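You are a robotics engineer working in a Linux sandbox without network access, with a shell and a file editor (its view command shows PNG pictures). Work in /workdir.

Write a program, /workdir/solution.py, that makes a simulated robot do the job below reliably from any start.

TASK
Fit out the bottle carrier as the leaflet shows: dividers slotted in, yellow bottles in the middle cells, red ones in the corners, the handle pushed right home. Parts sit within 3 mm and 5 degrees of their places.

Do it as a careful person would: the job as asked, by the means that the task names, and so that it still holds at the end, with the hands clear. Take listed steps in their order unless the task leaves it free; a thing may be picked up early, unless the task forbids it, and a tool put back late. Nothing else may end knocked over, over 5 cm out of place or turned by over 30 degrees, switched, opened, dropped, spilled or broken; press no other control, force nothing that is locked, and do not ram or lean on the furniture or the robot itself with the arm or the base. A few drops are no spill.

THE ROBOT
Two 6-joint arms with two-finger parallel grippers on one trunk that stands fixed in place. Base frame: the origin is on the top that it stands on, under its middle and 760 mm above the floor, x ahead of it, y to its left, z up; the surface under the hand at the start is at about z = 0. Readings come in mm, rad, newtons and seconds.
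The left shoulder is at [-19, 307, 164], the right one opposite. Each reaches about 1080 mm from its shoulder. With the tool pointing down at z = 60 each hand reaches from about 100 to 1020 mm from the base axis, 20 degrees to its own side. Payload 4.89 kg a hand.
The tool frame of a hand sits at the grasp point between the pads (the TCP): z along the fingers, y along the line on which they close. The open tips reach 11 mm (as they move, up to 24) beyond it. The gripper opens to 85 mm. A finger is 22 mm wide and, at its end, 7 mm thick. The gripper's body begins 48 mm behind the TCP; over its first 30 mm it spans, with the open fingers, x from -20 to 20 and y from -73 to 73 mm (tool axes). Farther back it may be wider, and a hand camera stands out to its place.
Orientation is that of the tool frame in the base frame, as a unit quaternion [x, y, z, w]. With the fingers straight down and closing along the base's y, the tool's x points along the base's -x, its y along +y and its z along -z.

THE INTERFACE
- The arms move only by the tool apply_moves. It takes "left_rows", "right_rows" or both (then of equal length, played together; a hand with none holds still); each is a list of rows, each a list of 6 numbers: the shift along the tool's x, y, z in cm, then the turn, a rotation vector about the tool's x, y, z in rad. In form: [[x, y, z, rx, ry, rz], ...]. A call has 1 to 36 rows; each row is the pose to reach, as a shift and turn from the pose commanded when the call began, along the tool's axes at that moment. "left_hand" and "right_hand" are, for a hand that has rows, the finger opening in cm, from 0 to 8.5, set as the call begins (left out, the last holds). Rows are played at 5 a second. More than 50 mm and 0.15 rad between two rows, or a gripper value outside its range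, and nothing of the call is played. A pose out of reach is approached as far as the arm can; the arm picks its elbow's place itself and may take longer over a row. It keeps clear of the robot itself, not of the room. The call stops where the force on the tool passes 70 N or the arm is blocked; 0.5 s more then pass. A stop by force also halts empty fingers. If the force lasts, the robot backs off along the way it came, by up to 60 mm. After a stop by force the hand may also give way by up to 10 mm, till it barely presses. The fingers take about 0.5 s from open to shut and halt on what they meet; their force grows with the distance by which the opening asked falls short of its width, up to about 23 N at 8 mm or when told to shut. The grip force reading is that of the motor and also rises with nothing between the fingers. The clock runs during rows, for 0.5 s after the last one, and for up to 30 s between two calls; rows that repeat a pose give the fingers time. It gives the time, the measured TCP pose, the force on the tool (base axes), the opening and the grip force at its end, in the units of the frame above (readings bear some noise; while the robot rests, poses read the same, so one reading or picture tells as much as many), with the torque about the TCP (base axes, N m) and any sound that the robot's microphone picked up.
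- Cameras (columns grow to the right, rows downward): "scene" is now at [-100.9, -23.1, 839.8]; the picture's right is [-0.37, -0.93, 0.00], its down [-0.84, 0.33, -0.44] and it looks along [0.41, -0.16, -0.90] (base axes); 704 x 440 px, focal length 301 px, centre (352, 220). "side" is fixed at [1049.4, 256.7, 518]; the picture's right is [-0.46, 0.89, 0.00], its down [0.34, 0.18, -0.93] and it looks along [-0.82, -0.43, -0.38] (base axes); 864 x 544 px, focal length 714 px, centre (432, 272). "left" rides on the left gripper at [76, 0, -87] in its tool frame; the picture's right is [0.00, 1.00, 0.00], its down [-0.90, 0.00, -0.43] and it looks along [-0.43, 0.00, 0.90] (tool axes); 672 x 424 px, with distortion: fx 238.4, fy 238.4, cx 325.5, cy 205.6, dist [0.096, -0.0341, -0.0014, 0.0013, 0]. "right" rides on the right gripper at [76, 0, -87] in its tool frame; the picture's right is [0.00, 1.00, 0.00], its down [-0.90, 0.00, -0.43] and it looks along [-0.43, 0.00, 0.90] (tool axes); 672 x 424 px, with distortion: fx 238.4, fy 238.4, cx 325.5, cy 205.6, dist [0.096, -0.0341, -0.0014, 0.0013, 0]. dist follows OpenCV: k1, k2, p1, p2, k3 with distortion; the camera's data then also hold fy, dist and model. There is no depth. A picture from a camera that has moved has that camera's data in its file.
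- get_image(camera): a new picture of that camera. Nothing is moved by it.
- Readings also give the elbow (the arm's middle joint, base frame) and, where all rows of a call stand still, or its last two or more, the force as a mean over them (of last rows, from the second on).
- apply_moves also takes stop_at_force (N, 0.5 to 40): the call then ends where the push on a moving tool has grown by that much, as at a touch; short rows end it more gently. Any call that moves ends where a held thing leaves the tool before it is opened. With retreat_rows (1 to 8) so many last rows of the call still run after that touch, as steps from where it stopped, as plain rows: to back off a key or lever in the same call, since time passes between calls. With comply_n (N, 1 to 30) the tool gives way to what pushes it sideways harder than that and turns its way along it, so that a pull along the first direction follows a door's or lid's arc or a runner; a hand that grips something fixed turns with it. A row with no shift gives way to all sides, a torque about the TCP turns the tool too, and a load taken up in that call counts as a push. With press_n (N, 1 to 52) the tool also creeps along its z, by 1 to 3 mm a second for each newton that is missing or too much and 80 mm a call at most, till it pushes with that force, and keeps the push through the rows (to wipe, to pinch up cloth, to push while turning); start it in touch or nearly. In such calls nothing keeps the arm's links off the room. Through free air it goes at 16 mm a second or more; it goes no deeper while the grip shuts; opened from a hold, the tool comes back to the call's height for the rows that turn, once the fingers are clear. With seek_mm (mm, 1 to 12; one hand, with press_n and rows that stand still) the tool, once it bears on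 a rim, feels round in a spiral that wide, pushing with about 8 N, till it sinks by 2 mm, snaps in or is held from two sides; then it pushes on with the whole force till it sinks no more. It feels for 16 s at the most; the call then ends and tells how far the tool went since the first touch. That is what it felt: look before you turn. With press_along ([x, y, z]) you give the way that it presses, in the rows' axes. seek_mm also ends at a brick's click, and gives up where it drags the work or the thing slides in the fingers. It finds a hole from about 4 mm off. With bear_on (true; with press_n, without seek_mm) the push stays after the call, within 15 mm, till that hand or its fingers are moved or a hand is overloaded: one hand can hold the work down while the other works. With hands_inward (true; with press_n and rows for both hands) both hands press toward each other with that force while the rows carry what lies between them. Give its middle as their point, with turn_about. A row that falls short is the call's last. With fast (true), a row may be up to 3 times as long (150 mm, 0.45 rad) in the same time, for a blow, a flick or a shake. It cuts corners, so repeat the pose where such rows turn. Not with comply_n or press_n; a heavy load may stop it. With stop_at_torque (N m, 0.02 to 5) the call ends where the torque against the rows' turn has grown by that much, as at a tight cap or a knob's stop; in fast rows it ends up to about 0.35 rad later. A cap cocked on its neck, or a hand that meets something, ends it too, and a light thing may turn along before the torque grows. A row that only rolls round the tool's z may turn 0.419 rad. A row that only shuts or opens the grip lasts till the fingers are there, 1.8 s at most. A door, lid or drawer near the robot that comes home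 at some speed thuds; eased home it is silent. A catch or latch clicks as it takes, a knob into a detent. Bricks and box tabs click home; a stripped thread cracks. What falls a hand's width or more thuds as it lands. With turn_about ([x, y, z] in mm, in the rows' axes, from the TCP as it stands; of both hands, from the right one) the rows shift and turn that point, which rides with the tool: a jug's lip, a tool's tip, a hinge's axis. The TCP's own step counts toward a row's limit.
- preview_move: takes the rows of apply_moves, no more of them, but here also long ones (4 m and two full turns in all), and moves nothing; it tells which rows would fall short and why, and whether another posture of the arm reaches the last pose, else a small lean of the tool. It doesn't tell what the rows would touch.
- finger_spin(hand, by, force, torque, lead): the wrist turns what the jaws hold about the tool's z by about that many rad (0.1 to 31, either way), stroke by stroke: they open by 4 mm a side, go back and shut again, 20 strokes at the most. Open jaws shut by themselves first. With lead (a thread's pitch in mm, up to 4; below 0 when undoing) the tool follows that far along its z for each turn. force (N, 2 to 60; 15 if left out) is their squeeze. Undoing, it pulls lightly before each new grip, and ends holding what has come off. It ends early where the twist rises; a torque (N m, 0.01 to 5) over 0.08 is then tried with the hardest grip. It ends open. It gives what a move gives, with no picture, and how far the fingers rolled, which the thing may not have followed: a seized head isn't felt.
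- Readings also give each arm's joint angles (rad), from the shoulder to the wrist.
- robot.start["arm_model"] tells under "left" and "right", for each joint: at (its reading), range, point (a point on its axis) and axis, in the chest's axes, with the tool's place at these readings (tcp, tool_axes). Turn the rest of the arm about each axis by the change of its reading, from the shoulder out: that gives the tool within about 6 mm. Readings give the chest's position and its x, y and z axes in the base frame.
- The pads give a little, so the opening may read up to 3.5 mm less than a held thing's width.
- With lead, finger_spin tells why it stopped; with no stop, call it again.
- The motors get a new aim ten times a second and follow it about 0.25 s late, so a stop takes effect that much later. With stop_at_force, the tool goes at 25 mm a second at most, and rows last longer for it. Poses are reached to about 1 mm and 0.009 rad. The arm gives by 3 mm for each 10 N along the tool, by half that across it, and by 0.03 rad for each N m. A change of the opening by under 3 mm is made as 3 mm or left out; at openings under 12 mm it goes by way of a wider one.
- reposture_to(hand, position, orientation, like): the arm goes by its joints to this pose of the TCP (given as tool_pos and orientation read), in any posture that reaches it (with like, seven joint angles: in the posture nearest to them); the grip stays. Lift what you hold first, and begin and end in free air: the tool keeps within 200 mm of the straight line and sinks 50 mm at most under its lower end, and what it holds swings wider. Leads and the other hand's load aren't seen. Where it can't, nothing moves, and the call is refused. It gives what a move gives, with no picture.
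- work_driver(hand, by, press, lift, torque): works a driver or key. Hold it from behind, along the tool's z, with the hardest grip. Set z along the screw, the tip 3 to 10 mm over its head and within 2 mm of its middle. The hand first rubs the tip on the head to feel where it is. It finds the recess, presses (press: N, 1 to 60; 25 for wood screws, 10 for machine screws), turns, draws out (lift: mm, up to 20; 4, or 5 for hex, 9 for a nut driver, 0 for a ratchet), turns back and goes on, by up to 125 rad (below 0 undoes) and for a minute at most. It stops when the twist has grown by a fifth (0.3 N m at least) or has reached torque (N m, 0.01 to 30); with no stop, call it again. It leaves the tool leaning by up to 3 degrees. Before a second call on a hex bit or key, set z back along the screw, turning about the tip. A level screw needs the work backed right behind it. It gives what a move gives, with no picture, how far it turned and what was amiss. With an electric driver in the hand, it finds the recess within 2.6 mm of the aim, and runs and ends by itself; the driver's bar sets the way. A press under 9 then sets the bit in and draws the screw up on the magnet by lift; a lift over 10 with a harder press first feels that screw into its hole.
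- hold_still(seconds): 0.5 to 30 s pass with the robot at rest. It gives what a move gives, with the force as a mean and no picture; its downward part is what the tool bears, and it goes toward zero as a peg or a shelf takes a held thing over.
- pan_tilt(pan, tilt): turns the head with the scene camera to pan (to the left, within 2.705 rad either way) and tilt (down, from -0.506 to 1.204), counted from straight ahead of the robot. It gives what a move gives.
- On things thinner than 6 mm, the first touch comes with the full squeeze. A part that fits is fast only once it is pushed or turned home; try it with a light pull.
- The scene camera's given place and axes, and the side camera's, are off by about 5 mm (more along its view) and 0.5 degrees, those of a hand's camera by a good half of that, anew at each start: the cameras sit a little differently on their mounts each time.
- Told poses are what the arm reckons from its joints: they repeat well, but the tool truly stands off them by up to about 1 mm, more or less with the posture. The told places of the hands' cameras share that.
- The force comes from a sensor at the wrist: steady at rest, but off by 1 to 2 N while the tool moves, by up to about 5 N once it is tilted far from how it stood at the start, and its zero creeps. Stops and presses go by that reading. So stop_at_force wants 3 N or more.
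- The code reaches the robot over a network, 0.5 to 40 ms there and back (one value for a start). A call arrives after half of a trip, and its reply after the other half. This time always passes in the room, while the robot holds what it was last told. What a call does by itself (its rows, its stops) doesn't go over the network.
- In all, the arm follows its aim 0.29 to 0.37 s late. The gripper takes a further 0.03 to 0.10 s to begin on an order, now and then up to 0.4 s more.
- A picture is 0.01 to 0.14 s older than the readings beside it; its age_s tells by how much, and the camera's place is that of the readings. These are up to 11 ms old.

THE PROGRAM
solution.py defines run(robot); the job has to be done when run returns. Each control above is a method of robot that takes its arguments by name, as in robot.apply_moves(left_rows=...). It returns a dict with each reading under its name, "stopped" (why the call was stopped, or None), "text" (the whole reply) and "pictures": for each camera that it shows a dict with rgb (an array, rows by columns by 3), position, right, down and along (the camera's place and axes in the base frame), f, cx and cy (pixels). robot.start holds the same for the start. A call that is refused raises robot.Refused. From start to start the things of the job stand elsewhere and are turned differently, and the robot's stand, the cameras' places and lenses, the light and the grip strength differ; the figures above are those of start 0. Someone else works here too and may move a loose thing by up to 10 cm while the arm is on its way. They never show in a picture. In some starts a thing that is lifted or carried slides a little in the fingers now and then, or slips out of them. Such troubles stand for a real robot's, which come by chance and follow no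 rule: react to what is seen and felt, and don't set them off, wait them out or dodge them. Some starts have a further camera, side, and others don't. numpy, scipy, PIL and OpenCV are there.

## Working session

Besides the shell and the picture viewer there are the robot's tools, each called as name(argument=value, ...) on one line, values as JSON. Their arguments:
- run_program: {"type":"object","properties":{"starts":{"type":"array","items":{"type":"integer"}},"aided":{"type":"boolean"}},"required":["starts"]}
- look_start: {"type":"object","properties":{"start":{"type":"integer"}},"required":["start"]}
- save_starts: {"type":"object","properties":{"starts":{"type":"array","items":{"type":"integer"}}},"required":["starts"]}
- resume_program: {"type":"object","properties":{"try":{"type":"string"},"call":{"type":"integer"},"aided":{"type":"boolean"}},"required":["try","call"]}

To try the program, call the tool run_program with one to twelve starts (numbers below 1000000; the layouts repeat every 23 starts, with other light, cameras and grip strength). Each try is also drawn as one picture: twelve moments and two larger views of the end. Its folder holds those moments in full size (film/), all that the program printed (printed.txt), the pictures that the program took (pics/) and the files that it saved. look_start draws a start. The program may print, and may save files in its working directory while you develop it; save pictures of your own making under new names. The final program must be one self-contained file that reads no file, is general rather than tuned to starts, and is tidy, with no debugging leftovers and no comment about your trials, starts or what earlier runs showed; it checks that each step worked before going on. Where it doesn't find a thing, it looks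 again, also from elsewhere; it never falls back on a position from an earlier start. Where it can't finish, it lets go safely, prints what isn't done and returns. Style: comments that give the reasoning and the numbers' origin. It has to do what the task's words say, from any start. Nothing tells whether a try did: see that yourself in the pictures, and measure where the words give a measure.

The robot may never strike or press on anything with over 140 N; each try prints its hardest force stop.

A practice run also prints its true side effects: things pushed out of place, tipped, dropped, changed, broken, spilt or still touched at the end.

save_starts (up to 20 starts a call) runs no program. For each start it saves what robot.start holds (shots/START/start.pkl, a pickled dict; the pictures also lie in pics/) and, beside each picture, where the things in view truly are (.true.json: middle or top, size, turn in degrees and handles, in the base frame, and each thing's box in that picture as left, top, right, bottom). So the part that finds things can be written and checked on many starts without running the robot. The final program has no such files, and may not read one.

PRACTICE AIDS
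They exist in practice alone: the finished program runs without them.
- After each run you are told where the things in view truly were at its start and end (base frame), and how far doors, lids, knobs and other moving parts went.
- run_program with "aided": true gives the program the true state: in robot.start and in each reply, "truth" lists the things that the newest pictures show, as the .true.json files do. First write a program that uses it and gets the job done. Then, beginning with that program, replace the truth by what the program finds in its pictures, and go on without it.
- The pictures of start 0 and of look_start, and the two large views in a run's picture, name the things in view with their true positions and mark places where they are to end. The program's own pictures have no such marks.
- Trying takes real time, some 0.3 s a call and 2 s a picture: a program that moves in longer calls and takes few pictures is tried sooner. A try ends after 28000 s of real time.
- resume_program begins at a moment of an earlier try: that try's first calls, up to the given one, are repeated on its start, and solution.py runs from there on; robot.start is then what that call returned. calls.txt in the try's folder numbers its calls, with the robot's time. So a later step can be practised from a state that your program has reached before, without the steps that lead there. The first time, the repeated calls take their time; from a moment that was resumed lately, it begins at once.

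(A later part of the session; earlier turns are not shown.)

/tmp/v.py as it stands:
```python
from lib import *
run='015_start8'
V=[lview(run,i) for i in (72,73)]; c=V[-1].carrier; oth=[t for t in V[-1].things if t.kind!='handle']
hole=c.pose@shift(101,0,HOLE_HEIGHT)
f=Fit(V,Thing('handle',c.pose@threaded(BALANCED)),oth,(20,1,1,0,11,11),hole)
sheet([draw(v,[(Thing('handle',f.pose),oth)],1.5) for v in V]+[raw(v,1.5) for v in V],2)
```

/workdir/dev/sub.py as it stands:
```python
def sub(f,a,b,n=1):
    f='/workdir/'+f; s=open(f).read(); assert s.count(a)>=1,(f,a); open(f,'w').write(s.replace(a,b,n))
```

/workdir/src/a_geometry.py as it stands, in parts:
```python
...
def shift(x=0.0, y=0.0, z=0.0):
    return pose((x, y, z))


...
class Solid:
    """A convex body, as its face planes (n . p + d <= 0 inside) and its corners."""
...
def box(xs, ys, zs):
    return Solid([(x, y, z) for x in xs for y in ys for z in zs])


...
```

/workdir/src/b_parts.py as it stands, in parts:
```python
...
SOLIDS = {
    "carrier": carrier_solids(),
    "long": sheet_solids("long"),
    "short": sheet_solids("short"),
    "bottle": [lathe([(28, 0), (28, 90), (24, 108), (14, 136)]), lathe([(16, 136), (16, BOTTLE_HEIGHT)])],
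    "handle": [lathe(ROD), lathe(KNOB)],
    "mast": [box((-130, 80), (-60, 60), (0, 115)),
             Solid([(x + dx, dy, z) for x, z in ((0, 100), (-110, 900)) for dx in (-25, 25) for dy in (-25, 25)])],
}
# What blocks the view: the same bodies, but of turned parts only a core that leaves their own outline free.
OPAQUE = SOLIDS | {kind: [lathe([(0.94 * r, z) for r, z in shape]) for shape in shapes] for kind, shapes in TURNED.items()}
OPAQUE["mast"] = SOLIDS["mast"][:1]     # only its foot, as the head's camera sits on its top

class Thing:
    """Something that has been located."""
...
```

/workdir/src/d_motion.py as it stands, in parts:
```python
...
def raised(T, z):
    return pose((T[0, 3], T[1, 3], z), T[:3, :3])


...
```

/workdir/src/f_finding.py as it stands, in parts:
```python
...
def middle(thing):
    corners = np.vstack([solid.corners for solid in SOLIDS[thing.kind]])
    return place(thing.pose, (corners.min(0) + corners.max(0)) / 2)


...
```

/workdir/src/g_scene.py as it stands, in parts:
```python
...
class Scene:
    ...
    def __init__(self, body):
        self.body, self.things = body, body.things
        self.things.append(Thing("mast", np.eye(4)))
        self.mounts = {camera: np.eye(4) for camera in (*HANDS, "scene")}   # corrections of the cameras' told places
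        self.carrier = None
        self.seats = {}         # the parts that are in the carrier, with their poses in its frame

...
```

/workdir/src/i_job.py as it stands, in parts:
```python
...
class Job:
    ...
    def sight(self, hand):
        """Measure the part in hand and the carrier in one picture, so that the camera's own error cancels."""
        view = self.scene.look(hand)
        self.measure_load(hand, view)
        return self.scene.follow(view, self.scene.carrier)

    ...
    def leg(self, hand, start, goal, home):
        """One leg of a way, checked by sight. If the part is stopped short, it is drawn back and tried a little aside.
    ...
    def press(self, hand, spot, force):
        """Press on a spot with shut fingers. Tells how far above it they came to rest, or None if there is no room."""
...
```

```bash
cd /workdir; cat src/h_ways.py src/i_job.py
```

```text
# ------------------------------------------------------------------ how each part is held and where it goes

CLEAR = END_TOP + 18            # whatever is this high passes over the carrier, the tallest of the things
HOME = END_OUTER - ROD_LENGTH   # where the handle's tip is when its knob meets the end board
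# With its tip here the handle's middle of mass, 135 mm back, is in the outer half of the first hole. If it tips
# at all, its tip goes up, away from the bottles' caps.
BALANCED = -31.0
LEVEL = inverse(ON_SIDE)


def threaded(u):
    """The handle in the line of the two holes, with its tip at u."""
    return shift(u, 0, HOLE_HEIGHT) @ ON_SIDE


# The leaflet's steps, with each part's place in the carrier's frame.
STEPS = [("long", None, shift(0, 0, FLOOR)),
         *(("short", None, shift(u, 0, FLOOR) @ turn(Z, 90)) for u in (CELL / 2, -CELL / 2)),
         *(("bottle", "yellow", shift(0, v, FLOOR)) for v in (CELL / 2, -CELL / 2)),
         *(("bottle", "red", shift(u, v, FLOOR)) for u in (CELL, -CELL) for v in (CELL / 2, -CELL / 2)),
         ("handle", None, threaded(HOME))]


def across_side(z, lean, back):
    """Grips on a lying turned part at z along its axis, with the TCP short of the axis by back, and the camera on either side."""
    return [LEVEL @ hand_down((z, 0, 0), 0, lean) @ turn(Z, flip) @ shift(0, 0, -back) for flip in (0, 180)]


# grips: poses of the tool in the part's frame, the best first. spins: turns about its z after which the part is the same.
# The fingers' opening on the way to it, what they read while they hold it (the pads give), and their opening to leave it.
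Hold = namedtuple("Hold", "grips spins opening width release")
HOLDS = {
    # A divider is held by its top, leaning so that the camera sees both of its ends. The short one is held off
    # its middle, where the finger tips would meet the long one.
    "long": Hold([hand_down((x, 0, 74), 0, lean) for x, lean in ((0, 15), (5, 12), (15, 0))], (0, 180), 35, 6, 16),
    "short": Hold([hand_down((x, 0, 97), 0, lean) for x, lean in ((25, 25), (25, 30))], (0, 180), 35, 6, 16),
    "bottle": Hold([hand_down((0, 0, 163), 0, lean) for lean in (0, 10, -10, 20, -20, 30)], range(-180, 180, 15), 52, 27, 46),
    # By its body, near its middle of mass, and leaning towards the cap: once it is upright the hand still points down a little.
    "fallen bottle": Hold([grip for z, lean in ((45, 30), (60, 30), (60, 38), (75, 25)) for grip in across_side(z, lean, 8)],
                          (0, 12, -12), 68, 54, 80),
    # Far enough back that the fingers are still outside the carrier when the handle is balanced in the first hole.
    "handle": Hold([grip for lean in (10, 0, -10, 18) for grip in across_side(160, lean, 12)], (0, 15, -15, 30, -30), 40, 15.5, 40),
    # Far enough from the tip that the fingers are clear of the second end board when the handle is home.
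    "threaded handle": Hold([grip for lean, back in ((0, 12), (10, 12), (-10, 12), (0, 17)) for grip in across_side(48, lean, back)],
                            (0, 15, -15), 32, 15.5, 32),
}


def ways_in(kind, seat):
    """Ways into a seat as the part's poses in the carrier's frame. The last but one is just inside the opening."""
    if kind == "handle":
        # It starts high over the carrier, since from before the hole the hand's camera sees neither hole nor carrier.
        before, high = END_OUTER + 15, CLEAR + KNOB_RADIUS
        ways = [[raised(threaded(-60), high + 30), raised(threaded(before), high), *map(threaded, (before, END_INNER - 10, BALANCED))]]
    elif kind == "threaded handle":
        ways = [[*map(threaded, (-END_INNER + 15, -END_INNER - 10, HOME))]]
    else:
        # The long divider has only 0.5 mm to spare at each end, so it comes down between the tall ends turned a little.
        # A corner bottle keeps 4 mm further from them till it is low. Low is 11 mm over the walls, or 13 over the short dividers.
        asides = {"long": [turn(Z, 20), turn(Z, -20)], "short": [np.eye(4), turn(Z, 12), turn(Z, -12)],
                  "bottle": [shift(-4 * np.sign(seat[0, 3]))]}[kind]
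        low, inside = (113, 65) if kind == "bottle" else (93, 70)
        ways = [distinct([raised(seat @ aside, CLEAR), raised(seat @ aside, low), raised(seat, low), raised(seat, inside), seat])
                for aside in asides]
    return [[T @ turn(Z, spin) for T in way] for way in ways for spin in HOLDS[kind].spins]


def ways_down(spots):
    """Ways to stand a bottle on any of these spots, in the base frame."""
    return [[pose((*spot[:2], z)) @ turn(Z, spin) for z in (CLEAR, spot[2])] for spot in spots for spin in range(0, 360, 20)]


def over(T, least=0):
    """The tool's pose straight above T, and at least so much, at which the finger tips clear everything."""
    return raised(T, max(T[2, 3] + least, CLEAR + 30))


def aloft(kind, T):
    """A part's pose straight above T at which it clears everything."""
    lowest = (place_balls(T, PART_BALLS[kind]) @ (0, 0, 1, -1)).min()
    return shift(0, 0, max(CLEAR - lowest, 0)) @ T


TIGHT, AMPLE = 2.0, 12.0        # the least clearance accepted, and one beyond which more is no better

Plan = namedtuple("Plan", "hand hold way")      # hold: the tool's pose in the part's frame


def merit(body, hand, path, opening, part):
    """The room along a path of tool poses, less a little for a hand that is rolled sideways. Below TIGHT it won't do."""
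    if any(body.arms[hand].joints(T, spare=1) is None for T in path):
        return -np.inf
    poses = [between(A, B, share) for A, B in zip(path, path[1:]) for share in np.linspace(0, 1, int(gap(A, B)[0] / 30) + 2)]
    room = body.room(hand, poses[::-1], opening, but=[part], floor=TIGHT)
    return min(room, AMPLE) - 6 * abs(path[-1][2, 1]) if room >= TIGHT else -np.inf


def choose(body, hands, part, hold, frame, ways, allowed=lambda T: True):
    """The roomiest plan to take a part and bring it along one of the ways (given in frame), with its score."""
    best, most = None, -np.inf
    for hand in hands:
        arm = body.arms[hand]
        for rank, grip in enumerate(hold.grips):
            if most >= AMPLE - 1.5 - 0.7 * rank:
                break
            takes = [turn(Z, spin) @ grip for spin in hold.spins]
            takes = [(merit(body, hand, [over(part.pose @ take), part.pose @ take], hold.opening, part), take) for take in takes]
            takes = [(room, take, arm.joints(over(part.pose @ take))[5]) for room, take in takes if room > -np.inf]
            puts = [(merit(body, hand, [frame @ T @ grip for T in way], hold.release + 4, part), way)
                    for way in ways if takes and allowed(frame @ way[-1] @ grip)]
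            puts = [(room, way, arm.joints(frame @ way[0] @ grip)[5]) for room, way in puts if room > -np.inf]
            # Each radian that the wrist has to roll counts as a little less room, and more so with a load.
            pairs = [(min(room, later) - 0.7 * rank - 0.2 * abs(roll) - 0.5 * abs(roll - then), take, way)
                     for room, take, roll in takes for later, way, then in puts]
            for score, take, way in sorted(pairs, key=lambda pair: -pair[0])[:6]:
                ends = aloft(part.kind, part.pose) @ take, frame @ way[0] @ grip
                if score > most and body.route(hand, *ends, hold.width, (part, take), body.parked[OTHER[hand]]):
                    # The way is made to fit the part's own frame, whichever spin it is taken at.
                    best, most = Plan(hand, take, [T @ grip @ inverse(take) for T in way]), score
        if best:
            break
    return most, best
# ------------------------------------------------------------------ the job

ATTEMPTS = 5
GENTLE, FIRM = 8.0, 20.0        # N; the force sensor is off by up to 5 N while the arm moves
# How far a part may lie otherwise in the fingers, along and about the tool's axes: if it has not slid, if it has,
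# and if it has slid far. The flat pads fix three of the six.
SLIDES = [(2, 0.8, 3, 0.5, 3, 0.4), (6, 0.8, 10, 0.5, 8, 0.4), (15, 0.8, 20, 0.5, 20, 0.4)]
# The width of a part's opening beyond its own, which is the stride of a search for it, and how far off (mm, degrees)
# the part may be measured though it is where it should be. Along their axes turned parts are measured badly.
STRIDE = {"long": 1.0, "short": 1.0, "bottle": 2.0, "handle": 3.0}
LEEWAY = {"long": (2.5, 2), "short": (2.5, 2), "bottle": (8, 4), "handle": (6, 4)}
# The tries at one leg of a way: strides aside along the part's x and y, and the force at which it stops. A divider
# whose corner lands on a wall turns in the fingers from about 6 N on.
TRIES = [(0, 0, 6), (1, 0, 6), (-1, 0, 6), (0, 1, 7), (0, -1, 7), (2, 0, 7), (-2, 0, 7), (0, 0, 12)]


def name(kind, colour):
    return f"{kind} divider" if kind in SHEET_SIZE else f"{colour} {kind}" if colour else kind


class Job:
    def __init__(self, robot):
        self.body = Body(robot)
        self.scene = Scene(self.body)
        self.origin = None      # where the part in hand was taken from
        self.spots = []         # where bottles have stood: known to be flat

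    # ---------------------------------------------------------- taking a part

    def hands_for(self, part):
        """The hand on the part's side of the carrier comes first."""
        return HANDS if middle(part)[1] > self.scene.carrier.pose[1, 3] else HANDS[::-1]

    def take(self, part, plan, hold):
        """Come down on a part in two stages with a look before each, as it may have been moved, and lift it."""
        body, hand = self.body, plan.hand
        if body.travel(hand, over(part.pose @ plan.hold, 70), hold.opening):
            raise Mishap("the hand did not get over it")
        for height in (55, 0):
            expected = part.pose
            if not self.scene.review(hand, part):
                raise Mishap("it is not where it was")
            goal = part.pose @ plan.hold
            room = body.room(hand, [shift(0, 0, z) @ goal for z in (0, 25, 50, 90)], hold.opening, but=[part])
            if max(gap(expected, part.pose)) > 15 or room < 0:
                raise Mishap("things have been moved")
            if body.go(hand, raised(goal, body.aim[hand][2, 3]), shift(0, 0, height) @ goal, touch=GENTLE):
                raise Mishap("the fingers met something on their way down")
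        self.shut(part, plan, hold)
        # Slowly at first, out of the clips or from between the neighbours.
        if self.move(hand, shift(0, 0, 40) @ self.origin, step=12) or self.move(hand, aloft(part.kind, self.origin), step=30):
            raise Mishap("it caught on something while it was lifted")

    def shut(self, part, plan, hold):
        self.body.grip(plan.hand, 0)
        if abs(self.body.width(plan.hand) - hold.width) > 3.5:
            raise Mishap("the fingers did not close on it")
        # The fingers centre the part between them, wherever the pictures had it.
        self.body.load[plan.hand], self.origin = (part, plan.hold), part.pose

    # ---------------------------------------------------------- carrying it

    def check_held(self, hand, trouble):
        if trouble == "lost" or self.body.width(hand) < 2.5:
            self.body.load[hand][0].pose, self.body.load[hand] = self.origin, None
            raise Mishap("it slipped from the fingers")
        return trouble

    def move(self, hand, *poses, **how):
        """Bring the part in hand through these poses. Returns as Body.play does."""
        return self.check_held(hand, self.body.go(hand, *(T @ self.body.load[hand][1] for T in poses), **how))

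    def carry(self, hand, where):
        if self.check_held(hand, self.body.travel(hand, where @ self.body.load[hand][1])):
            raise Mishap("it could not be carried over")

    def held_pose(self, hand):
        return self.body.tool(hand) @ inverse(self.body.load[hand][1])

    def measure_load(self, hand, view):
        """Find how the part lies in the fingers now; it turns about the middle of the pads."""
        part, tool = self.body.load[hand][0], self.body.tool(hand)
        fit = partial(Fit, [view], part, self.scene.things, pivot=tool @ shift(0, 0, 8))
        best = likelier(fit(SLIDES[0], search=False), fit(SLIDES[1]), 0.05)
        if not plain(best):
            best = likelier(best, fit(SLIDES[2]), 0.08)
        if seen(best):
            part.pose = best.pose
            self.body.load[hand] = (part, inverse(best.pose) @ tool)

    def sight(self, hand):
        """Measure the part in hand and the carrier in one picture, so that the camera's own error cancels."""
        view = self.scene.look(hand)
        self.measure_load(hand, view)
        return self.scene.follow(view, self.scene.carrier)

    def arrive(self, hand, way):
        """Bring the part over the carrier, following the carrier if it has been moved."""
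        carrier = self.scene.carrier
        for _ in range(3):
            expected = carrier.pose
            self.carry(hand, expected @ way[0])
            if not self.sight(hand):
                self.move(hand, shift(0, 0, 100) @ expected @ way[0])
                self.sight(hand)
            elif max(gap(expected, carrier.pose)) < 6:
                return
            part, grip = self.body.load[hand]
            if self.body.room(hand, [carrier.pose @ T @ grip for T in way], self.body.width(hand), but=[part]) < 0:
                break
        raise Mishap("the carrier is not where it was")

    def leg(self, hand, start, goal, home):
        """One leg of a way, checked by sight. If the part is stopped short, it is drawn back and tried a little aside.

        A leg that brings the part home is firmer, and creeps on past its goal until it meets the stop."""
        part, carrier = self.body.load[hand][0], self.scene.carrier
        line = [between(start, goal, share) for share in np.linspace(0, 1, 41)]
        past = pose((LEEWAY[part.kind][0] + 2) * unit((goal - start)[:3, 3])) @ goal
        for attempt, (x, y, force) in enumerate(TRIES):
            frame, aside = carrier.pose, shift(STRIDE[part.kind] * x, STRIDE[part.kind] * y)
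            if attempt:
                self.move(hand, frame @ start @ aside, touch=FIRM, twist=4)
            if not self.move(hand, frame @ start @ aside, frame @ goal @ aside, touch=force * (1 + home), twist=4) and home:
                self.move(hand, frame @ past @ aside, step=2, touch=GENTLE)
            self.sight(hand)
            if max(gap(frame, carrier.pose)) > 15:
                raise Mishap("the carrier has been moved")
            if np.all(np.less(gap(carrier.pose @ goal @ aside, part.pose), LEEWAY[part.kind])):
                return
            reached = min(line, key=lambda T: sum(gap(carrier.pose @ T, part.pose)))
            start = next(T for T in line if sum(gap(T, reached)) < 14)
        raise Mishap("it did not go into its opening")

    def advance(self, hand, way, home):
        """Along a way in the carrier's frame; if that fails, out again along it."""
        for k in range(1, len(way)):
            frame = self.scene.carrier.pose
            try:
                self.leg(hand, way[k - 1], way[k], home and k == len(way) - 1)
            except Mishap:
                if self.body.load[hand]:
                    self.move(hand, *(frame @ T for T in way[k - 1::-1]), touch=FIRM, twist=4)
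                raise

    # ---------------------------------------------------------- letting go of it

    def release(self, hand, opening):
        part = self.body.load[hand][0]
        part.pose, self.body.load[hand] = self.held_pose(hand), None
        self.body.grip(hand, opening)

    def rise(self, hand):
        self.body.go(hand, over(self.body.aim[hand], 30), step=25)

    def set_down(self, hand, where):
        """Lower the part in hand onto a free spot, and let go of it once it rests on something."""
        self.carry(hand, aloft(self.body.load[hand][0].kind, where))
        for height in (25, -8):
            self.measure_load(hand, self.scene.look(hand))
            if self.move(hand, raised(where, self.held_pose(hand)[2, 3]), shift(0, 0, height) @ where, touch=GENTLE):
                break
        self.release(hand, min(self.body.width(hand) + 25, 85))
        # Back along the fingers first: a leaning hand would brush the part if it went straight up.
        self.body.go(hand, self.body.aim[hand] @ shift(0, 0, -60), step=20)
        self.rise(hand)

    def let_go(self):
        """Put back whatever is in a hand, or else down where the hand is, and lift both hands clear."""
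        for hand in HANDS:
            for back in (True, False):
                try:
                    if self.body.load[hand]:
                        here = self.held_pose(hand)
                        self.move(hand, aloft(self.body.load[hand][0].kind, here), step=20)
                        self.set_down(hand, self.origin if back else raised(here, self.origin[2, 3]))
                except Mishap as mishap:
                    print(f"While putting a part back: {mishap}.")
            if self.body.tool(hand)[2, 3] < CLEAR + 25 and not self.body.load[hand]:
                self.body.grip(hand, min(self.body.width(hand) + 15, 85))
                self.rise(hand)

    # ---------------------------------------------------------- the steps

    def stand_up(self, part):
        """Put a fallen bottle back on its foot: where another one stood, or where it lies."""
        hold = HOLDS["fallen bottle"]
        here = place(part.pose, (0, 0, 50)) - BOTTLE_RADIUS * Z
        others = [thing for thing in self.body.things if thing is not part]
        spots = [spot for spot in [*self.spots, here] if clearance(PART_BALLS["bottle"] + (*spot, 0), others) > 15]
        # The wrist keeps to the robot's side, since what stands beyond the parts, like the leaflet, has not been measured.
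        for spin in sorted(hold.spins, key=lambda spin: -(part.pose @ turn(Z, spin) @ hold.grips[0])[0, 2]):
            _, plan = choose(self.body, self.hands_for(part), part, hold._replace(spins=[spin]), np.eye(4), ways_down(spots),
                             allowed=lambda T: T[0, 2] > -0.1)
            if plan:
                self.take(part, plan, hold)
                self.origin = plan.way[-1]
                return self.set_down(plan.hand, plan.way[-1])
        raise Mishap("there is no room to take the fallen bottle")

    def pick(self, kind, colour, seat):
        """The handiest loose part of its sort, and a plan to bring it to its seat."""
        carrier = self.scene.carrier
        parts = [part for part in self.scene.loose() if (part.kind, part.colour) == (kind, colour)]
        if not parts:
            raise Mishap("it was not found")
        if kind == "bottle" and not any(map(upright, parts)):
            self.stand_up(parts[0])
        most, best = -np.inf, None
        for part in sorted(parts, key=lambda part: np.linalg.norm(middle(part) - middle(carrier))):
            if most < AMPLE - 3 and (kind != "bottle" or upright(part)):
                score, plan = choose(self.body, self.hands_for(part), part, HOLDS[kind], carrier.pose, ways_in(kind, seat))
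                if score > most:
                    most, best = score, (part, plan)
        if not best:
            raise Mishap("there is no room to take it and bring it to its place")
        return best

    def put_in(self, kind, colour, seat):
        """Bring a part into its seat, or the handle half way. Returns the hand that did it."""
        part, plan = self.pick(kind, colour, seat)
        self.take(part, plan, HOLDS[kind])
        if kind == "bottle":
            self.spots.append(self.origin[:3, 3])
        self.arrive(plan.hand, plan.way)
        self.advance(plan.hand, plan.way, home=kind != "handle")
        self.release(plan.hand, HOLDS[kind].release)
        self.rise(plan.hand)
        self.body.things.remove(part)
        return plan.hand

    def press(self, hand, spot, force):
        """Press on a spot with shut fingers. Tells how far above it they came to rest, or None if there is no room."""
        body = self.body
        pads = [spot @ hand_down((0, 0, tip_reach(0)), yaw) for yaw in range(0, 360, 30)]
        pads = [T for T in pads if body.room(hand, [shift(0, 0, z) @ T for z in (10, 60, 140)], 0) > 5]
        pad = min(pads, key=lambda T: abs(body.arms[hand].joints(T)[5] - body.joints(hand)[5]), default=None)
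        if pad is None or body.travel(hand, over(pad), 0):
            return None
        body.go(hand, shift(0, 0, -6) @ pad, touch=force)
        height = body.tool(hand)[2, 3] - pad[2, 3]
        self.rise(hand)
        return height

    def press_down(self, hand, kind, seat):
        """Feel for a divider's top in its middle. One that is wedged too high is pressed at both ends, which frees it."""
        length, height = SHEET_SIZE[kind]
        for share, force in ((0, 12), (0.35, 25), (-0.35, 25), (0, 30)):
            high = self.press(hand, self.scene.carrier.pose @ seat @ shift(share * length, 0, height), force)
            if share == 0 and high is not None and high < 2:
                return high > -3
        raise Mishap("it is stuck above its place")

    def overlooks(self):
        """Tool poses high over the carrier, across it and along it."""
        where = self.scene.carrier.pose
        return [hand_down(place(where, (15, 0, 300)), heading(where[:3, 0]) + yaw, 10) for yaw in (90, 0)]

    def push_home(self, hand):
        """Take the half-threaded handle again inside the carrier, and push it through the second hole up to its knob.

        Tells whether it was found in the first hole."""
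        body, scene, hold = self.body, self.scene, HOLDS["threaded handle"]
        views = scene.look_from(hand, self.overlooks())
        if not views or not scene.follow(views[0], scene.carrier):
            raise Mishap("the carrier is not where it was")
        # It may have tipped in the hole, whose play allows 10 degrees, and after a mishap it may be anywhere along it.
        hole = scene.carrier.pose @ shift((END_INNER + END_OUTER) / 2, 0, HOLE_HEIGHT)
        fits = [Fit(views, Thing("handle", scene.carrier.pose @ threaded(u)), scene.things, (20, 1, 1, 0, 11, 11), hole)
                for u in (BALANCED + 40, BALANCED, BALANCED - 40, HOME + 10)]
        # Its wood shows little against the carrier's, but the knob's green leaves no doubt.
        fit = max((fit for fit in fits if shows_knob(views[0], fit.pose)), key=lambda fit: fit.support, default=None)
        if not fit:
            return False
        part, tip = Thing("handle", fit.pose), place(inverse(scene.carrier.pose), fit.pose[:3, 3])[0]
        _, plan = choose(body, [hand], part, hold, scene.carrier.pose, ways_in("threaded handle", None))
        if not plan:
            raise Mishap("there is no room to take it again")
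        goal = part.pose @ plan.hold
        if body.travel(hand, shift(0, 0, 70) @ goal, hold.opening) or body.go(hand, goal, touch=GENTLE):
            raise Mishap("the fingers met something on their way down")
        self.shut(part, plan, hold)
        level = shift(max(tip, HOME + 2) - plan.way[0][0, 3]) @ plan.way[0]
        try:
            self.advance(hand, [level, *(T for T in plan.way if T[0, 3] < level[0, 3])], home=True)
        finally:
            if body.load[hand]:
                self.release(hand, hold.release)
                self.rise(hand)
        return True

    def shows(self, hand, part):
        """Whether a part is seen in its seat: from where the hand is, or else from over the carrier."""
        scene, seat = self.scene, inverse(self.scene.carrier.pose) @ part.pose
        for T in (None, *self.overlooks()):
            if T is None or not self.body.travel(hand, T):
                view = scene.look(hand)
                scene.follow(view, scene.carrier)
                part.pose = scene.carrier.pose @ seat
                fit = Fit([view], part, scene.things, (5, 5, 5, 0, 0, 0), pose(middle(part)))
                # A bottle has 2 mm of play each way in its cell, and the measurement about 1 mm.
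                if seen(fit) and np.linalg.norm((fit.pose - part.pose)[:2, 3]) < (4.5 if part.kind == "bottle" else 2.5):
                    return True
        return False

    def settle(self, hand, kind, colour, seat):
        """Finish a part that is in or on its seat, and check it. Tells whether it is in its place now."""
        part = Thing(kind, self.scene.carrier.pose @ seat, colour)
        if kind in SHEET_SIZE:
            there = self.press_down(hand, kind, seat)
        else:
            there = (kind == "bottle" or self.push_home(hand)) and self.shows(hand, part)
        if there:
            self.scene.things.append(part)
            self.scene.seats[part] = seat
        return there

    def step(self, kind, colour, seat):
        for attempt in range(ATTEMPTS):
            try:
                # A part that is gone after a mishap may have got into its seat all the same.
                if attempt and self.scene.missing(kind, colour) and self.settle("left", kind, colour, seat):
                    return
                if self.settle(self.put_in(kind, colour, seat), kind, colour, seat):
                    return
                raise Mishap("it is not in its place")
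            except (Mishap, self.body.robot.Refused) as mishap:
                print(f"The {name(kind, colour)}: {mishap}. Looking again.")
            self.let_go()
            self.scene.survey()
        raise Stuck(f"the {name(kind, colour)} could not be put in")


def run(robot):
    job = Job(robot)
    left = list(STEPS)
    try:
        job.scene.survey(first=True)
        while left:
            job.step(*left[0])
            left.pop(0)
        for hand in HANDS:
            job.body.park(hand)
    except (Stuck, robot.Refused) as trouble:
        print(f"Stopped: {trouble}.")
        job.let_go()
    print("Not done: " + ", ".join(name(*step[:2]) for step in left) + "." if left else "The carrier is fitted out.")
```

```bash
cd /workdir; cat dev/build.py dev/tail.py dev/fakerun.py dev/fake.py dev/v.py dev/brief.sh dev/resume.py dev/sub.py dev/lib.py
```

```text
import glob,sys
s='\n\n'.join(open(f).read().rstrip('\n')+'\n' for f in sorted(glob.glob('/workdir/src/[a-z]_*.py')))
for extra in sys.argv[1:]: s+='\n\n'+open(f'/workdir/dev/{extra}.py').read()
open('/workdir/solution.py','w').write(s); compile(s,'solution.py','exec'); print(len(s.split('\n')),'lines')
# ---- development logging only
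import pickle as _pk, sys as _sys, time as _tm, traceback as _tb
_L=open('log.txt','w'); _S={'n':0,'truth':None}
def _log(*a): print(*a,file=_L,flush=True)
def _r(v,n=1): return np.round(np.asarray(v,float),n).tolist()
def _stack():
    f=_sys._getframe(2); out=[]
    while f and f.f_code.co_name!='run':
        n=f.f_code.co_name
        if n not in('play','follow','go','move','<listcomp>','_look','step','put_in','wrapped','look_from') or (n=='follow' and 'view' in f.f_locals): out.append(n)
        f=f.f_back
    return '<'.join(out[:3])
class _Logged:
    def __init__(s,robot): s.r=robot; s.start=robot.start; s.Refused=robot.Refused
    def __getattr__(s,k): return getattr(s.r,k)
    def apply_moves(s,**a):
        n=s.r.apply_moves(**a); h='left' if 'left_rows' in a else 'right'
        extra=[l for l in n['text'].split('\n') if not l.startswith(('left_','right_','chest','head','t:','left joints','right joints','truth'))]
        ex=' '.join(extra).replace('the force on the tool changed by as much as was asked; the commanded pose now lies on the row\'s line, as far along as the tool got','TOUCH')
        _log(f"  {h[0]} t{n['t']} n{len(a[h+'_rows'])} f{a.get('stop_at_force','')} p{n[h+'_tool_pos']} F{n[h+'_force']} M{n[h+'_torque']} w{n[h+'_width']} {_stack()}",ex[:200])
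        return n
    def get_image(s,camera):
        r=s.r.get_image(camera=camera); _S['pic']=dict(r['pictures'][camera]); _S['truth']=r.get('truth'); return r
_NAMES={'long':'long divider','short':'short divider','handle':'carrier handle','carrier':'bottle carrier'}
def _err(th):
    ts=[t for t in _S['truth'] or [] if t['name']==(_NAMES.get(th.kind) or f'small {th.colour} bottle')]
    if not ts: return ''
    t=min(ts,key=lambda t:np.linalg.norm(middle(th)-t['centre']))
    out=f"ERR{_r(middle(th)-t['centre'])} tilt {t['tilt']}/{angle_between(th.pose[:3,2],Z):.1f}"
    if th.kind in('carrier','long','short'): out+=f" dyaw {(heading(th.pose[:3,0])-t['yaw']+90)%180-90:.1f}"
    return out
_look0=Scene.look
def _look(self,camera):
    v=_look0(self,camera); p=_S['pic']; _S['n']+=1; b=self.body; tag=_stack(); al=self.things+[l[0] for l in b.load.values() if l and l[0] not in self.things]
    p.update(truth=_S['truth'],camera=camera,mount=self.mounts[camera],now={k:x for k,x in b.now.items() if k not in('pictures','truth','arm_model')},
             things=[(t.kind,t.pose,t.colour,t in self.seats) for t in al],load={h:(al.index(l[0]),l[1]) for h,l in b.load.items() if l})
    nm=f"{_S['n']:03d}_{tag.split('<')[0]}"; _pk.dump(p,open(nm+'.pkl','wb')); _log('PIC',nm,camera,tag,'cpu %.0f'%_tm.process_time()); return v
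Scene.look=_look
_fit0=Fit.__init__
def _fit(self,views,thing,*a,**k):
    _fit0(self,views,thing,*a,**k); tag=_stack()
    if 'discover' not in tag and 'calibrate' not in tag:
        _log(f"      fit {thing.kind} s{self.support:.2f} n{self.count} {_r(self.numbers)} sd{_r(getattr(self,'spread',0),2)} {_err(Thing(thing.kind,self.pose,thing.colour))} {tag.split('<')[0]}")
Fit.__init__=_fit
def _wrap(owner,nm,after):
    f=getattr(owner,nm) if owner else globals()[nm]
    def wrapped(*a,**k):
        r=f(*a,**k); after(r,*a,**k); return r
    setattr(owner,nm,wrapped) if owner else globals().__setitem__(nm,wrapped)
def _after_survey(r,self,**k):
    for t in self.things[1:]: _log('   KNOWN',t.kind,t.colour,_r(middle(t)),'seated' if t in self.seats else '')
_wrap(Scene,'survey',_after_survey)
_wrap(Scene,'discover',lambda r,self,views,nm,*a,**k:_log('      discover',nm,len(views),r and (round(r.support,2),r.count,_r(middle(Thing(r.thing.kind,r.pose))))))
_wrap(None,'choose',lambda r,body,hands,part,*a,**k:_log('CHOSE',part.kind,_r(middle(part),0),round(r[0],1),r[1] and (r[1].hand,_r(r[1].hold[:3,3],0),'lean',_r(angle_between((part.pose@r[1].hold)[:3,2],-Z),0)),'cpu %.0f'%_tm.process_time()))
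_wrap(Job,'settle',lambda r,self,*a:_log('SETTLED',r))
_wrap(Job,'press',lambda r,self,*a:_log('PRESSED',r))
_step0=Job.step
def _step(self,*a):
    _log('=== STEP',a[:2],_r(a[2][:3,3])); return _step0(self,*a)
Job.step=_step
_print=print
def print(*a,**k):
    _print(*a,**k)
    if 'file' not in k: _log('>>>',*a)
_run=run
def run(robot):
    try: _run(_Logged(robot))
    except Exception: print(_tb.format_exc())
import sys,time,io,contextlib,numpy as np
sys.path.insert(0,'/workdir/dev')
import lib,types,truth,pickle
from lib import *
class Fake:
    class Refused(Exception): pass
    def __init__(s,n):
        s.start=pickle.load(open(f'/workdir/shots/{n}/start.pkl','rb')); s.now=dict(s.start); s.now['text']=''; s.now['stopped']=None
        s.b=Body(s); s.T={h:s.b.tool(h) for h in HANDS}; s.t=0; s.calls=0; s.n=n; s.w=10
    def set(s,h,T):
        s.T[h]=T; q=s.b.arms[h].joints(T); assert q is not None
        s.now=dict(s.now); s.now[h+'_tool_pos']=T[:3,3].round(1).tolist(); s.now[h+'_orientation']=Rotation.from_matrix(T[:3,:3]).as_quat().tolist(); s.now[h+'_joint angles']=np.insert(q,2,0).tolist(); s.now['t']=round(s.t,1)
    def apply_moves(s,**a):
        h='left' if 'left_rows' in a else 'right'; rows=a[h+'_rows']; assert 1<=len(rows)<=36
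        P=np.eye(4); s.calls+=1
        for r in rows:
            Q=pose(np.array(r[:3])*10,rotation(r[3:])); d,g=gap(P,Q); assert d<=50 and g<=8.59,(d,g); P=Q
            s.t+=max(.2,d/25 if 'stop_at_force' in a else 0)
        s.t+=.5; s.set(h,s.T[h]@P)
        if h+'_hand' in a: assert 0<=a[h+'_hand']<=8.5; s.now[h+'_width']=a[h+'_hand']*10 or s.w
        return s.now
    def reposture_to(s,hand,position,orientation,like): s.set(hand,pose(position,Rotation.from_quat(orientation).as_matrix())); return s.now
    def pan_tilt(s,**a): return s.now
LOG=[]
def survey(self,first=False):
    r=self.body.robot
    if not first: raise Stuck('resurvey')
    T=truth.things(r.n); th=true_things(T)
    for t in th:
        if t.kind=='bottle' and t.t['tilt']>45: t.pose=pose(t.t['centre'])@turn(Z,{6:-72,15:49}[r.n%23])@shift(-82.5)@ON_SIDE
    if not any(t.kind=='carrier' for t in th): th.append(Thing('carrier',pose((225,{228:-117,278:-67,328:-17}[[int(t['centre'][1]) for t in T if 'carafe' in t['name']][0]],0))@turn(Z,-90)))
    self.look_down(); self.things+=th; self.carrier=[t for t in th if t.kind=='carrier'][0]; self.move_carrier(self.carrier.pose)
    for hand in('right','left'):
        a=len(self.look_from(hand,[hand_down(self.carrier.pose[:3,3]+290*Z,SIDE[hand]*yaw,10) for yaw in (0,90,-90)])),len(self.look_from(hand,self.lookouts(hand,False)))
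        if a!=(3,2): LOG.append(('views',hand,a))
def look(self,camera):
    for hand,load in self.body.load.items():
        if load: load[0].pose=self.body.tool(hand)@inverse(load[1])
Scene.survey=survey; Scene.look=look; Scene.follow=lambda *a:True
class F:
    def __init__(s,views,thing,*a,**k): s.thing=thing; s.pose=thing.pose; s.support=1 if thing.kind!='handle' or len(a)<3 or abs(thing.pose[1,3]-(a[2][1,3]+101-BALANCED))<3 else .9; s.count=199
lib.Fit=F; lib.shows_knob=lambda *a:True
_shut=Job.shut
def shut(self,part,plan,hold): self.body.robot.w=hold.width; _shut(self,part,plan,hold)
Job.shut=shut
_press=Job.press
def press(self,*a): r=_press(self,*a); return r if r is None else 0
Job.press=press
_move=Job.move
def move(self,hand,*p,**k):
    if k.get('step')==2: assert self.body.legs(hand,self.body.aim[hand],[T@self.body.load[hand][1] for T in p],1,2); return 'touched'
    return _move(self,hand,*p,**k)
Job.move=move
_ch=lib.choose
def ch(body,hands,part,*a,**k):
    r=_ch(body,hands,part,*a,**k); LOG.append(f"{part.kind[0]}{r[1].hand[0].upper() if r[1] else ''}{r[0]:.0f}"+(f"/{angle_between((part.pose@r[1].hold)[:3,2],-Z):.0f}" if r[1] else '')); return r
lib.choose=ch
if __name__=='__main__':
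  for n in map(int,sys.argv[1:]):
    f=Fake(n); t=time.time(); o=io.StringIO(); LOG.clear()
    with contextlib.redirect_stdout(o): run(f)
    print(n,'t',round(f.t),'calls',f.calls,'cpu',round(time.time()-t),*LOG,o.getvalue().replace('\n',' | '),flush=True)
"""Kinematic stand-in for the robot: checks row limits and planning without physics."""
import pickle,sys,time,numpy as np
sys.path.insert(0,'/workdir/dev'); sys.path.insert(0,'/workdir')
import truth
import solution as S
class Fake:
    class Refused(Exception): pass
    def __init__(s,n):
        s.start=pickle.load(open(f'/workdir/shots/{n}/start.pkl','rb')); s.start['truth']=truth.things(n); s.now=dict(s.start); s.now['text']=''; s.now['stopped']=None
        s.b=S.Body(s); s.T={h:s.b.tool(h) for h in S.HANDS}; s.t=0; s.calls=0
    def set(s,h,T):
        s.T[h]=T; q=s.b.arms[h].joints(T); assert q is not None
        s.now=dict(s.now); s.now[h+'_tool_pos']=T[:3,3].round(1).tolist(); s.now[h+'_orientation']=S.Rotation.from_matrix(T[:3,:3]).as_quat().tolist(); s.now[h+'_joint angles']=np.insert(q,2,0).tolist(); s.now['t']=round(s.t,1)
    def apply_moves(s,**a):
        h='left' if 'left_rows' in a else 'right'; rows=a[h+'_rows']; assert 1<=len(rows)<=36
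        P=np.eye(4); s.calls+=1
        for r in rows:
            Q=S.pose(np.array(r[:3])*10,S.rotation(r[3:])); d,g=S.gap(P,Q); assert d<=50 and g<=8.59,(d,g); P=Q
            s.t+=max(.2,d/25 if 'stop_at_force' in a else 0)
        s.t+=.5; s.set(h,s.T[h]@P)
        if h+'_hand' in a: s.now[h+'_width']=a[h+'_hand']*10 or 10
        return s.now
    def reposture_to(s,hand,position,orientation,like): s.set(hand,S.pose(position,S.Rotation.from_quat(orientation).as_matrix())); return s.now
    def pan_tilt(s,**a): return s.now
import fakerun
from fakerun import *
mx={}
_set=Fake.set
def ymax(a,T):
    b=np.vstack(a.links(a.joints(T))); return (b[:,1]+b[:,3]).max()
_am=Fake.apply_moves
def am(s,**a):
    if 'left_rows' in a:
        f=sys._getframe(); names=[]
        while f: names.append(f.f_code.co_name); f=f.f_back
        tag=next(n for n in names if n in('take','arrive','advance','press','push_home','calibrate','survey','park','rise','shows','release'))
        m=max(ymax(s.b.arms['left'],s.T['left']@pose(np.array(r[:3])*10,rotation(r[3:]))) for r in a['left_rows'])
        if m>505: mx[tag]=max(mx.get(tag,0),round(m))
    return _am(s,**a)
Fake.apply_moves=am
for n in map(int,sys.argv[1:]):
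    mx.clear(); LOG.clear()
    with contextlib.redirect_stdout(io.StringIO()): run(Fake(n))
    print(n,[round(t['centre'][1]) for t in truth.things(n) if 'carafe' in t['name']],mx,LOG[-2:],flush=True)
#!/bin/bash
# brief.sh RUN FROM TO : compact log
sed -n "${2:-1},${3:-\$}p" /workdir/runs/$1/log.txt | grep -v "KNOWN\|<survey\|discover.*np.float\|^PIC.*survey" | sed -e 's/ sd\[[^]]*\]//' -e 's/<_step//' -e 's/ M\[[^]]*\]//' -e 's/ cpu [0-9]*//' -e 's/stopped in row/row/' -e 's/ (left hand)//' -e 's/ (right hand)//' -e 's/      fit/   f/' -e 's/, /,/g' | cut -c1-${W:-170}
"""python resume.py RUN PIC script : builds solution.py = src + tail + state of that picture + dev/script.py (defines trial(job))."""
import sys,glob,pickle,base64,subprocess,numpy as np
run,pic,script=sys.argv[1],int(sys.argv[2]),sys.argv[3]
P=[pickle.load(open(f,'rb')) for f in sorted(glob.glob(f'/workdir/runs/{run}/[0-9]*.pkl'))[:pic]]
p=P[-1]; mounts={q['camera']:q['mount'].tolist() for q in P}
n=int(run.split('start')[1]); st=pickle.load(open(f'/workdir/shots/{n%23}/start.pkl','rb'))
state=dict(mounts=mounts,things=[(k,T.tolist(),c,s) for k,T,c,s in p['things']],load={h:(i,G.tolist()) for h,(i,G) in p['load'].items()},now=p['now'],arm_model=st['arm_model'])
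state['now']={k:v for k,v in state['now'].items() if k!='text'}
open('/workdir/dev/state.py','w').write(f'''_STATE={state!r}
def _run(robot):
    robot.start={{**_STATE['now'],'arm_model':_STATE['arm_model']}}
    job=Job(robot); s=job.scene; s.things.clear()
    for k,T,c,seated in _STATE['things']:
        t=Thing(k,np.array(T),c); s.things.append(t)
        if k=='carrier': s.carrier=t
        if seated: s.seats[t]=inverse(s.carrier.pose)@t.pose
    s.mounts.update({{k:np.array(v) for k,v in _STATE['mounts'].items()}})
    for h,(i,G) in _STATE['load'].items(): job.body.load[h]=(s.things[i],np.array(G)); job.origin=s.things[i].pose
    trial(job)
''')
subprocess.run(['python','/workdir/dev/build.py','tail','state',script])
calls=[l.split() for l in open(f'/workdir/runs/{run}/calls.txt') if 'get_image' in l]; print('try',run,'call',calls[pic-1][0])
def sub(f,a,b,n=1):
    f='/workdir/'+f; s=open(f).read(); assert s.count(a)>=1,(f,a); open(f,'w').write(s.replace(a,b,n))
import glob,pickle,sys,os,time
sys.path.insert(0,'/workdir/dev')
for _f in sorted(glob.glob('/workdir/src/[a-z]_*.py')): exec(compile(open(_f).read(),_f,'exec'))
_d=pickle.load(open('/workdir/shots/12/start.pkl','rb'))
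ARMS={h:Arm(h,_d['arm_model'][h],np.array(_d['chest position'])) for h in HANDS}
def load(f): return pickle.load(open(f,'rb'))
def toolof(p,h): n=p['now']; return pose(n[h+'_tool_pos'],Rotation.from_quat(n[h+'_orientation']).as_matrix())
def blockers(p):
    n=p['now']; cam=np.array(p['position'])
    b=np.vstack([x for h in HANDS for x in (*ARMS[h].links(np.delete(n[h+'_joint angles'],2)),place_balls(toolof(p,h),gripper_balls(n[h+'_width'])))])
    return b[np.linalg.norm(b[:,:3]-cam,axis=1)>b[:,3]+30]
def view(f,corr=np.eye(4)):
    p=load(f) if isinstance(f,str) else f; v=View(p,corr,blockers(p)); v.p=p; v.name=f if isinstance(f,str) else ''; return v
NAMES={'long':'long divider','short':'short divider','handle':'carrier handle','carrier':'bottle carrier'}
def true_pose(kind,t):
    c=np.array(t['centre'])
    if kind=='carrier': return pose((*c[:2],0))@turn(Z,t['yaw'])
    if kind in('long','short'): return pose(c)@turn(Z,t['yaw'])@shift(0,0,-t['size'][2]/2)
    if kind=='bottle': return pose((*c[:2],t['foot_top_z'][0]))
    return pose(c)@turn(Z,t['yaw']+90)@shift(-121)@turn(Y,90)
def true_things(truth):
    out=[]
    for t in truth:
        kind=next((k for k,v in NAMES.items() if v==t['name']),'bottle' if 'small' in t['name'] else None)
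        if kind: th=Thing(kind,true_pose(kind,t),t['name'].split()[1] if kind=='bottle' else None); th.t=t; out.append(th)
    return out
def draw(v,items,scale=2,crop=None,gain=1.3,label=''):
    im=np.clip(cv2.resize(v.p['rgb'][:,:,::-1],None,fx=scale,fy=scale,interpolation=cv2.INTER_CUBIC)*float(gain),0,255).astype(np.uint8)
    for th,others in items:
        e=Edges(v,th,others)
        if not len(e.at): continue
        o,w=e.nearest(1.2)
        for a,oo,ww in zip(e.at,o,w):
            c=(0,255,0) if abs(oo)<.8 and ww>.4 else (0,0,255) if ww>.4 else (255,128,0)
            cv2.circle(im,tuple(np.rint(((a+.5)*scale-.5)*16).astype(int)),16,c,-1,cv2.LINE_AA,4)
    if crop: im=im[int(crop[1]*scale):int(crop[3]*scale),int(crop[0]*scale):int(crop[2]*scale)].copy()
    cv2.putText(im,label or os.path.basename(v.name),(8,22),0,.6,(0,255,255),2); return im
def sheet(ims,cols,out='/workdir/dev/m.png'):
    H=max(i.shape[0] for i in ims);W=max(i.shape[1] for i in ims)
    ims=[cv2.copyMakeBorder(i,0,H-i.shape[0],0,W-i.shape[1],0) for i in ims]
    while len(ims)%cols: ims.append(np.zeros_like(ims[0]))
    cv2.imwrite(out,np.vstack([np.hstack(ims[i:i+cols]) for i in range(0,len(ims),cols)]))
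np.set_printoptions(precision=2,suppress=True,linewidth=170)
@lru_cache(None)
def cal(run):
    out={}
    for h,tag in(('right','r'),('left','l')):
        V=[view(f) for f in sorted(glob.glob(f'/workdir/runs/{run}/*cal{tag}.pkl'))]
        oth=[t for t in true_things(V[0].p['truth']) if t.kind!='carrier']
        y={'0':-117,'2':-117,'7':-117,'8':-17}[run.split('start')[1]]
        out[h],out['C']=calibrate(V,Thing('carrier',pose((228,y-4,0))@turn(Z,-88)),oth)
    out['scene']=np.eye(4); return out
def cview(run,i):
    f=glob.glob(f'/workdir/runs/{run}/{i:03d}_*pkl')[0] if isinstance(i,int) else i; p=load(f); v=view(p,cal(run)[p['camera']]); v.name=f; return v
def lview(run,i):
    f=glob.glob(f'/workdir/runs/{run}/{i:03d}_*pkl')[0]; p=load(f); v=view(p,p['mount']); v.name=f
    v.things=[Thing(k,T,c) for k,T,c,s in p['things']]; v.carrier=next((t for t in v.things if t.kind=='carrier'),None)
    v.held=next((v.things[i] for i,G in p['load'].values()),None); return v
def raw(v,scale=2,crop=None,gain=1.3): return draw(v,[],scale,crop,gain)
```

```bash
cd /workdir/dev; cat > e1.py <<'EOF'
from sub import sub
sub('src/b_parts.py','''    "mast": [box((-130, 80), (-60, 60), (0, 115)),
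             Solid([(x + dx, dy, z) for x, z in ((0, 100), (-110, 900)) for dx in (-25, 25) for dy in (-25, 25)])],
''','''    # The trunk's foot, the head's mast, and a bound for the left elbow: a wall is 650 mm or more from the robot's middle.
    "fixtures": [box((-130, 80), (-60, 60), (0, 115)),
                 Solid([(x + dx, dy, z) for x, z in ((0, 100), (-110, 900)) for dx in (-25, 25) for dy in (-25, 25)]),
                 box((-800, 1200), (620, 900), (0, 1300))],
''')
sub('src/b_parts.py','''OPAQUE["mast"] = SOLIDS["mast"][:1]     # only its foot, as the head's camera sits on its top''','''OPAQUE["fixtures"] = SOLIDS["fixtures"][:1]     # not the mast, as the head's camera sits on its top''')
sub('src/g_scene.py','Thing("mast", np.eye(4))','Thing("fixtures", np.eye(4))')
sub('src/i_job.py','''        """One leg of a way, checked by sight. If the part is stopped short, it is drawn back and tried a little aside.

        A leg that brings the part home is firmer, and creeps on past its goal until it meets the stop."""''','''        """One leg of a way, checked by sight. If the part is stopped short, it is drawn back and tried a little aside.

        A leg that brings the part home is firmer, and creeps on past its goal until it meets the stop.
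        Returns the step aside with which it got through."""''')
sub('src/i_job.py','''LEEWAY[part.kind])):
                return
''','''LEEWAY[part.kind])):
                return aside
''')
sub('src/i_job.py','''        for k in range(1, len(way)):
            frame = self.scene.carrier.pose
            try:
                self.leg(hand, way[k - 1], way[k], home and k == len(way) - 1)
''','''        for k in range(1, len(way)):
            frame = self.scene.carrier.pose
            try:
                aside = self.leg(hand, way[k - 1], way[k], home and k == len(way) - 1)
                way = [T @ aside for T in way]
''')
sub('src/i_job.py','''            high = self.press(hand, self.scene.carrier.pose @ seat @ shift(share * length, 0, height), force)''','''            # The carrier stands on the table, whose height the arm knows better than any camera.
            high = self.press(hand, raised(self.scene.carrier.pose, 0) @ seat @ shift(share * length, 0, height), force)''')
EOF
python e1.py; grep -n "mast" ../src/* *.py | grep -v e1.py | cut -c1-150; (python v.py 0 1 2 3 4 5 6 7 8 9 10 11 > /tmp/va.txt 2>&1 &) ; python v.py 12 13 14 15 16 17 18 19 20 21 22 > /tmp/vb.txt 2>&1; sleep 20; cat /tmp/va.txt /tmp/vb.txt
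```

```text
../src/b_parts.py:60:    # The trunk's foot, the head's mast, and a bound for the left elbow: a wall is 650 mm or more from the robot's middle.
../src/b_parts.py:67:OPAQUE["fixtures"] = SOLIDS["fixtures"][:1]     # not the mast, as the head's camera sits on its top
exp1.py:95:        obs=[('carrier',C),('mast',np.eye(4))]+[('bottle',shift(*o['centre'][:2],14)) for o in allb if o is not t]
exp1.py:103:        c=place(C,(u,v,FLOOR+163)); obs=[('carrier',C),('mast',np.eye(4))]+[('bottle',C@shift(*k,FLOOR)) for k in cells[:i]]
reach.py:17:        obs=[('carrier',C),('mast',np.eye(4))]+[('bottle',shift(*t['centre'][:2],14)) for t in B[i+1:]]
state.py:1:_STATE={'mounts': {'scene': [[1.0, 0.0, 0.0, 0.0], [0.0, 1.0, 0.0, 0.0], [0.0, 0.0, 1.0, 0.0], [0.0, 0.0, 0.0, 1.0]], 'left': [[0.999984133
survey.py:23:        s.b.things=[Thing('mast',np.eye(4))]
survey.py:40:            mine=[th for th in s.b.things if th.kind!='mast' and tname(th)==name]; ts=[t for t in s.truth if t['name']==name]
t_lie.py:13:    b.things+=[t for t in th if t.kind=='carrier']+[Thing('mast',np.eye(4))]
0 [228] {'survey': 509, 'park': 522, 'take': 575, 'arrive': 574} ['hL5/18', 'hL12/0']
1 [278] {'survey': 514, 'park': 533, 'take': 582, 'arrive': 582, 'rise': 514} ['hL9/15', 'hL12/0']
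2 [228] {'survey': 509, 'park': 522, 'take': 580, 'arrive': 578} ['hL5/18', 'hL12/0']
3 [228] {'survey': 509, 'park': 523, 'take': 584, 'arrive': 582} ['hL5/18', 'hL12/0']
4 [228] {'survey': 509, 'park': 523, 'take': 577, 'arrive': 574} ['hL5/18', 'hL12/0']
5 [228] {'survey': 509, 'park': 523, 'take': 576, 'arrive': 575} ['hL5/18', 'hL12/0']
6 [228] {'survey': 509, 'park': 523, 'take': 587, 'arrive': 585} ['hL5/18', 'hL12/0']
7 [228] {'survey': 509, 'park': 523, 'take': 577, 'arrive': 575} ['hL5/18', 'hL12/0']
8 [328] {'survey': 530, 'take': 571, 'press': 524, 'rise': 546, 'park': 548, 'arrive': 576, 'advance': 535, 'release': 535} ['hL10/18', 'hL12/0']
9 [328] {'survey': 530, 'press': 524, 'rise': 547, 'park': 548, 'take': 562, 'arrive': 564, 'advance': 536, 'release': 536} ['hL10/18', 'hL12/0']
10 [228] {'survey': 509, 'park': 523, 'take': 587, 'arrive': 586} ['hL5/18', 'hL12/0']
12 [328] {'survey': 530, 'press': 524, 'rise': 547, 'park': 548, 'take': 577, 'arrive': 579, 'advance': 536, 'release': 536} ['hL10/18', 'hL12/0']
13 [228] {'survey': 509, 'park': 523, 'take': 577, 'arrive': 576} ['hL5/18', 'hL12/0']
14 [328] {'survey': 530, 'press': 524, 'rise': 547, 'park': 548, 'take': 579, 'arrive': 579, 'advance': 535, 'release': 535} ['hL10/18', 'hL12/0']
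15 [278] {'survey': 514, 'park': 533, 'take': 574, 'arrive': 573, 'rise': 515} ['hL9/15', 'hL12/0']
16 [278] {'survey': 514, 'park': 533, 'take': 580, 'arrive': 577, 'rise': 514} ['hL9/15', 'hL12/0']
17 [228] {'survey': 509, 'park': 523, 'take': 577, 'arrive': 576} ['hL5/18', 'hL12/0']
18 [328] {'survey': 530, 'press': 524, 'rise': 547, 'park': 548, 'take': 574, 'arrive': 574, 'advance': 535, 'release': 535} ['hL10/18', 'hL12/0']
19 [328] {'survey': 530, 'press': 524, 'rise': 547, 'park': 548, 'take': 574, 'arrive': 575, 'advance': 535, 'release': 535} ['hL10/18', 'hL12/0']
20 [] {'survey': 509, 'park': 523, 'take': 581, 'arrive': 578} ['hL5/18', 'hL12/0']
21 [228] {'survey': 509, 'park': 523, 'take': 589, 'arrive': 586} ['hL5/18', 'hL12/0']
22 [228] {'survey': 509, 'park': 523, 'take': 587, 'arrive': 583} ['hL5/18', 'hL12/0']
```

```bash
cd /workdir; cat /tmp/va.txt | tail -1; python dev/build.py tail
```

```text
11 [328] {'survey': 530, 'take': 573, 'press': 524, 'rise': 547, 'park': 548, 'arrive': 576, 'advance': 535, 'release': 535} ['hL10/18', 'hL12/0']
1713 lines
```

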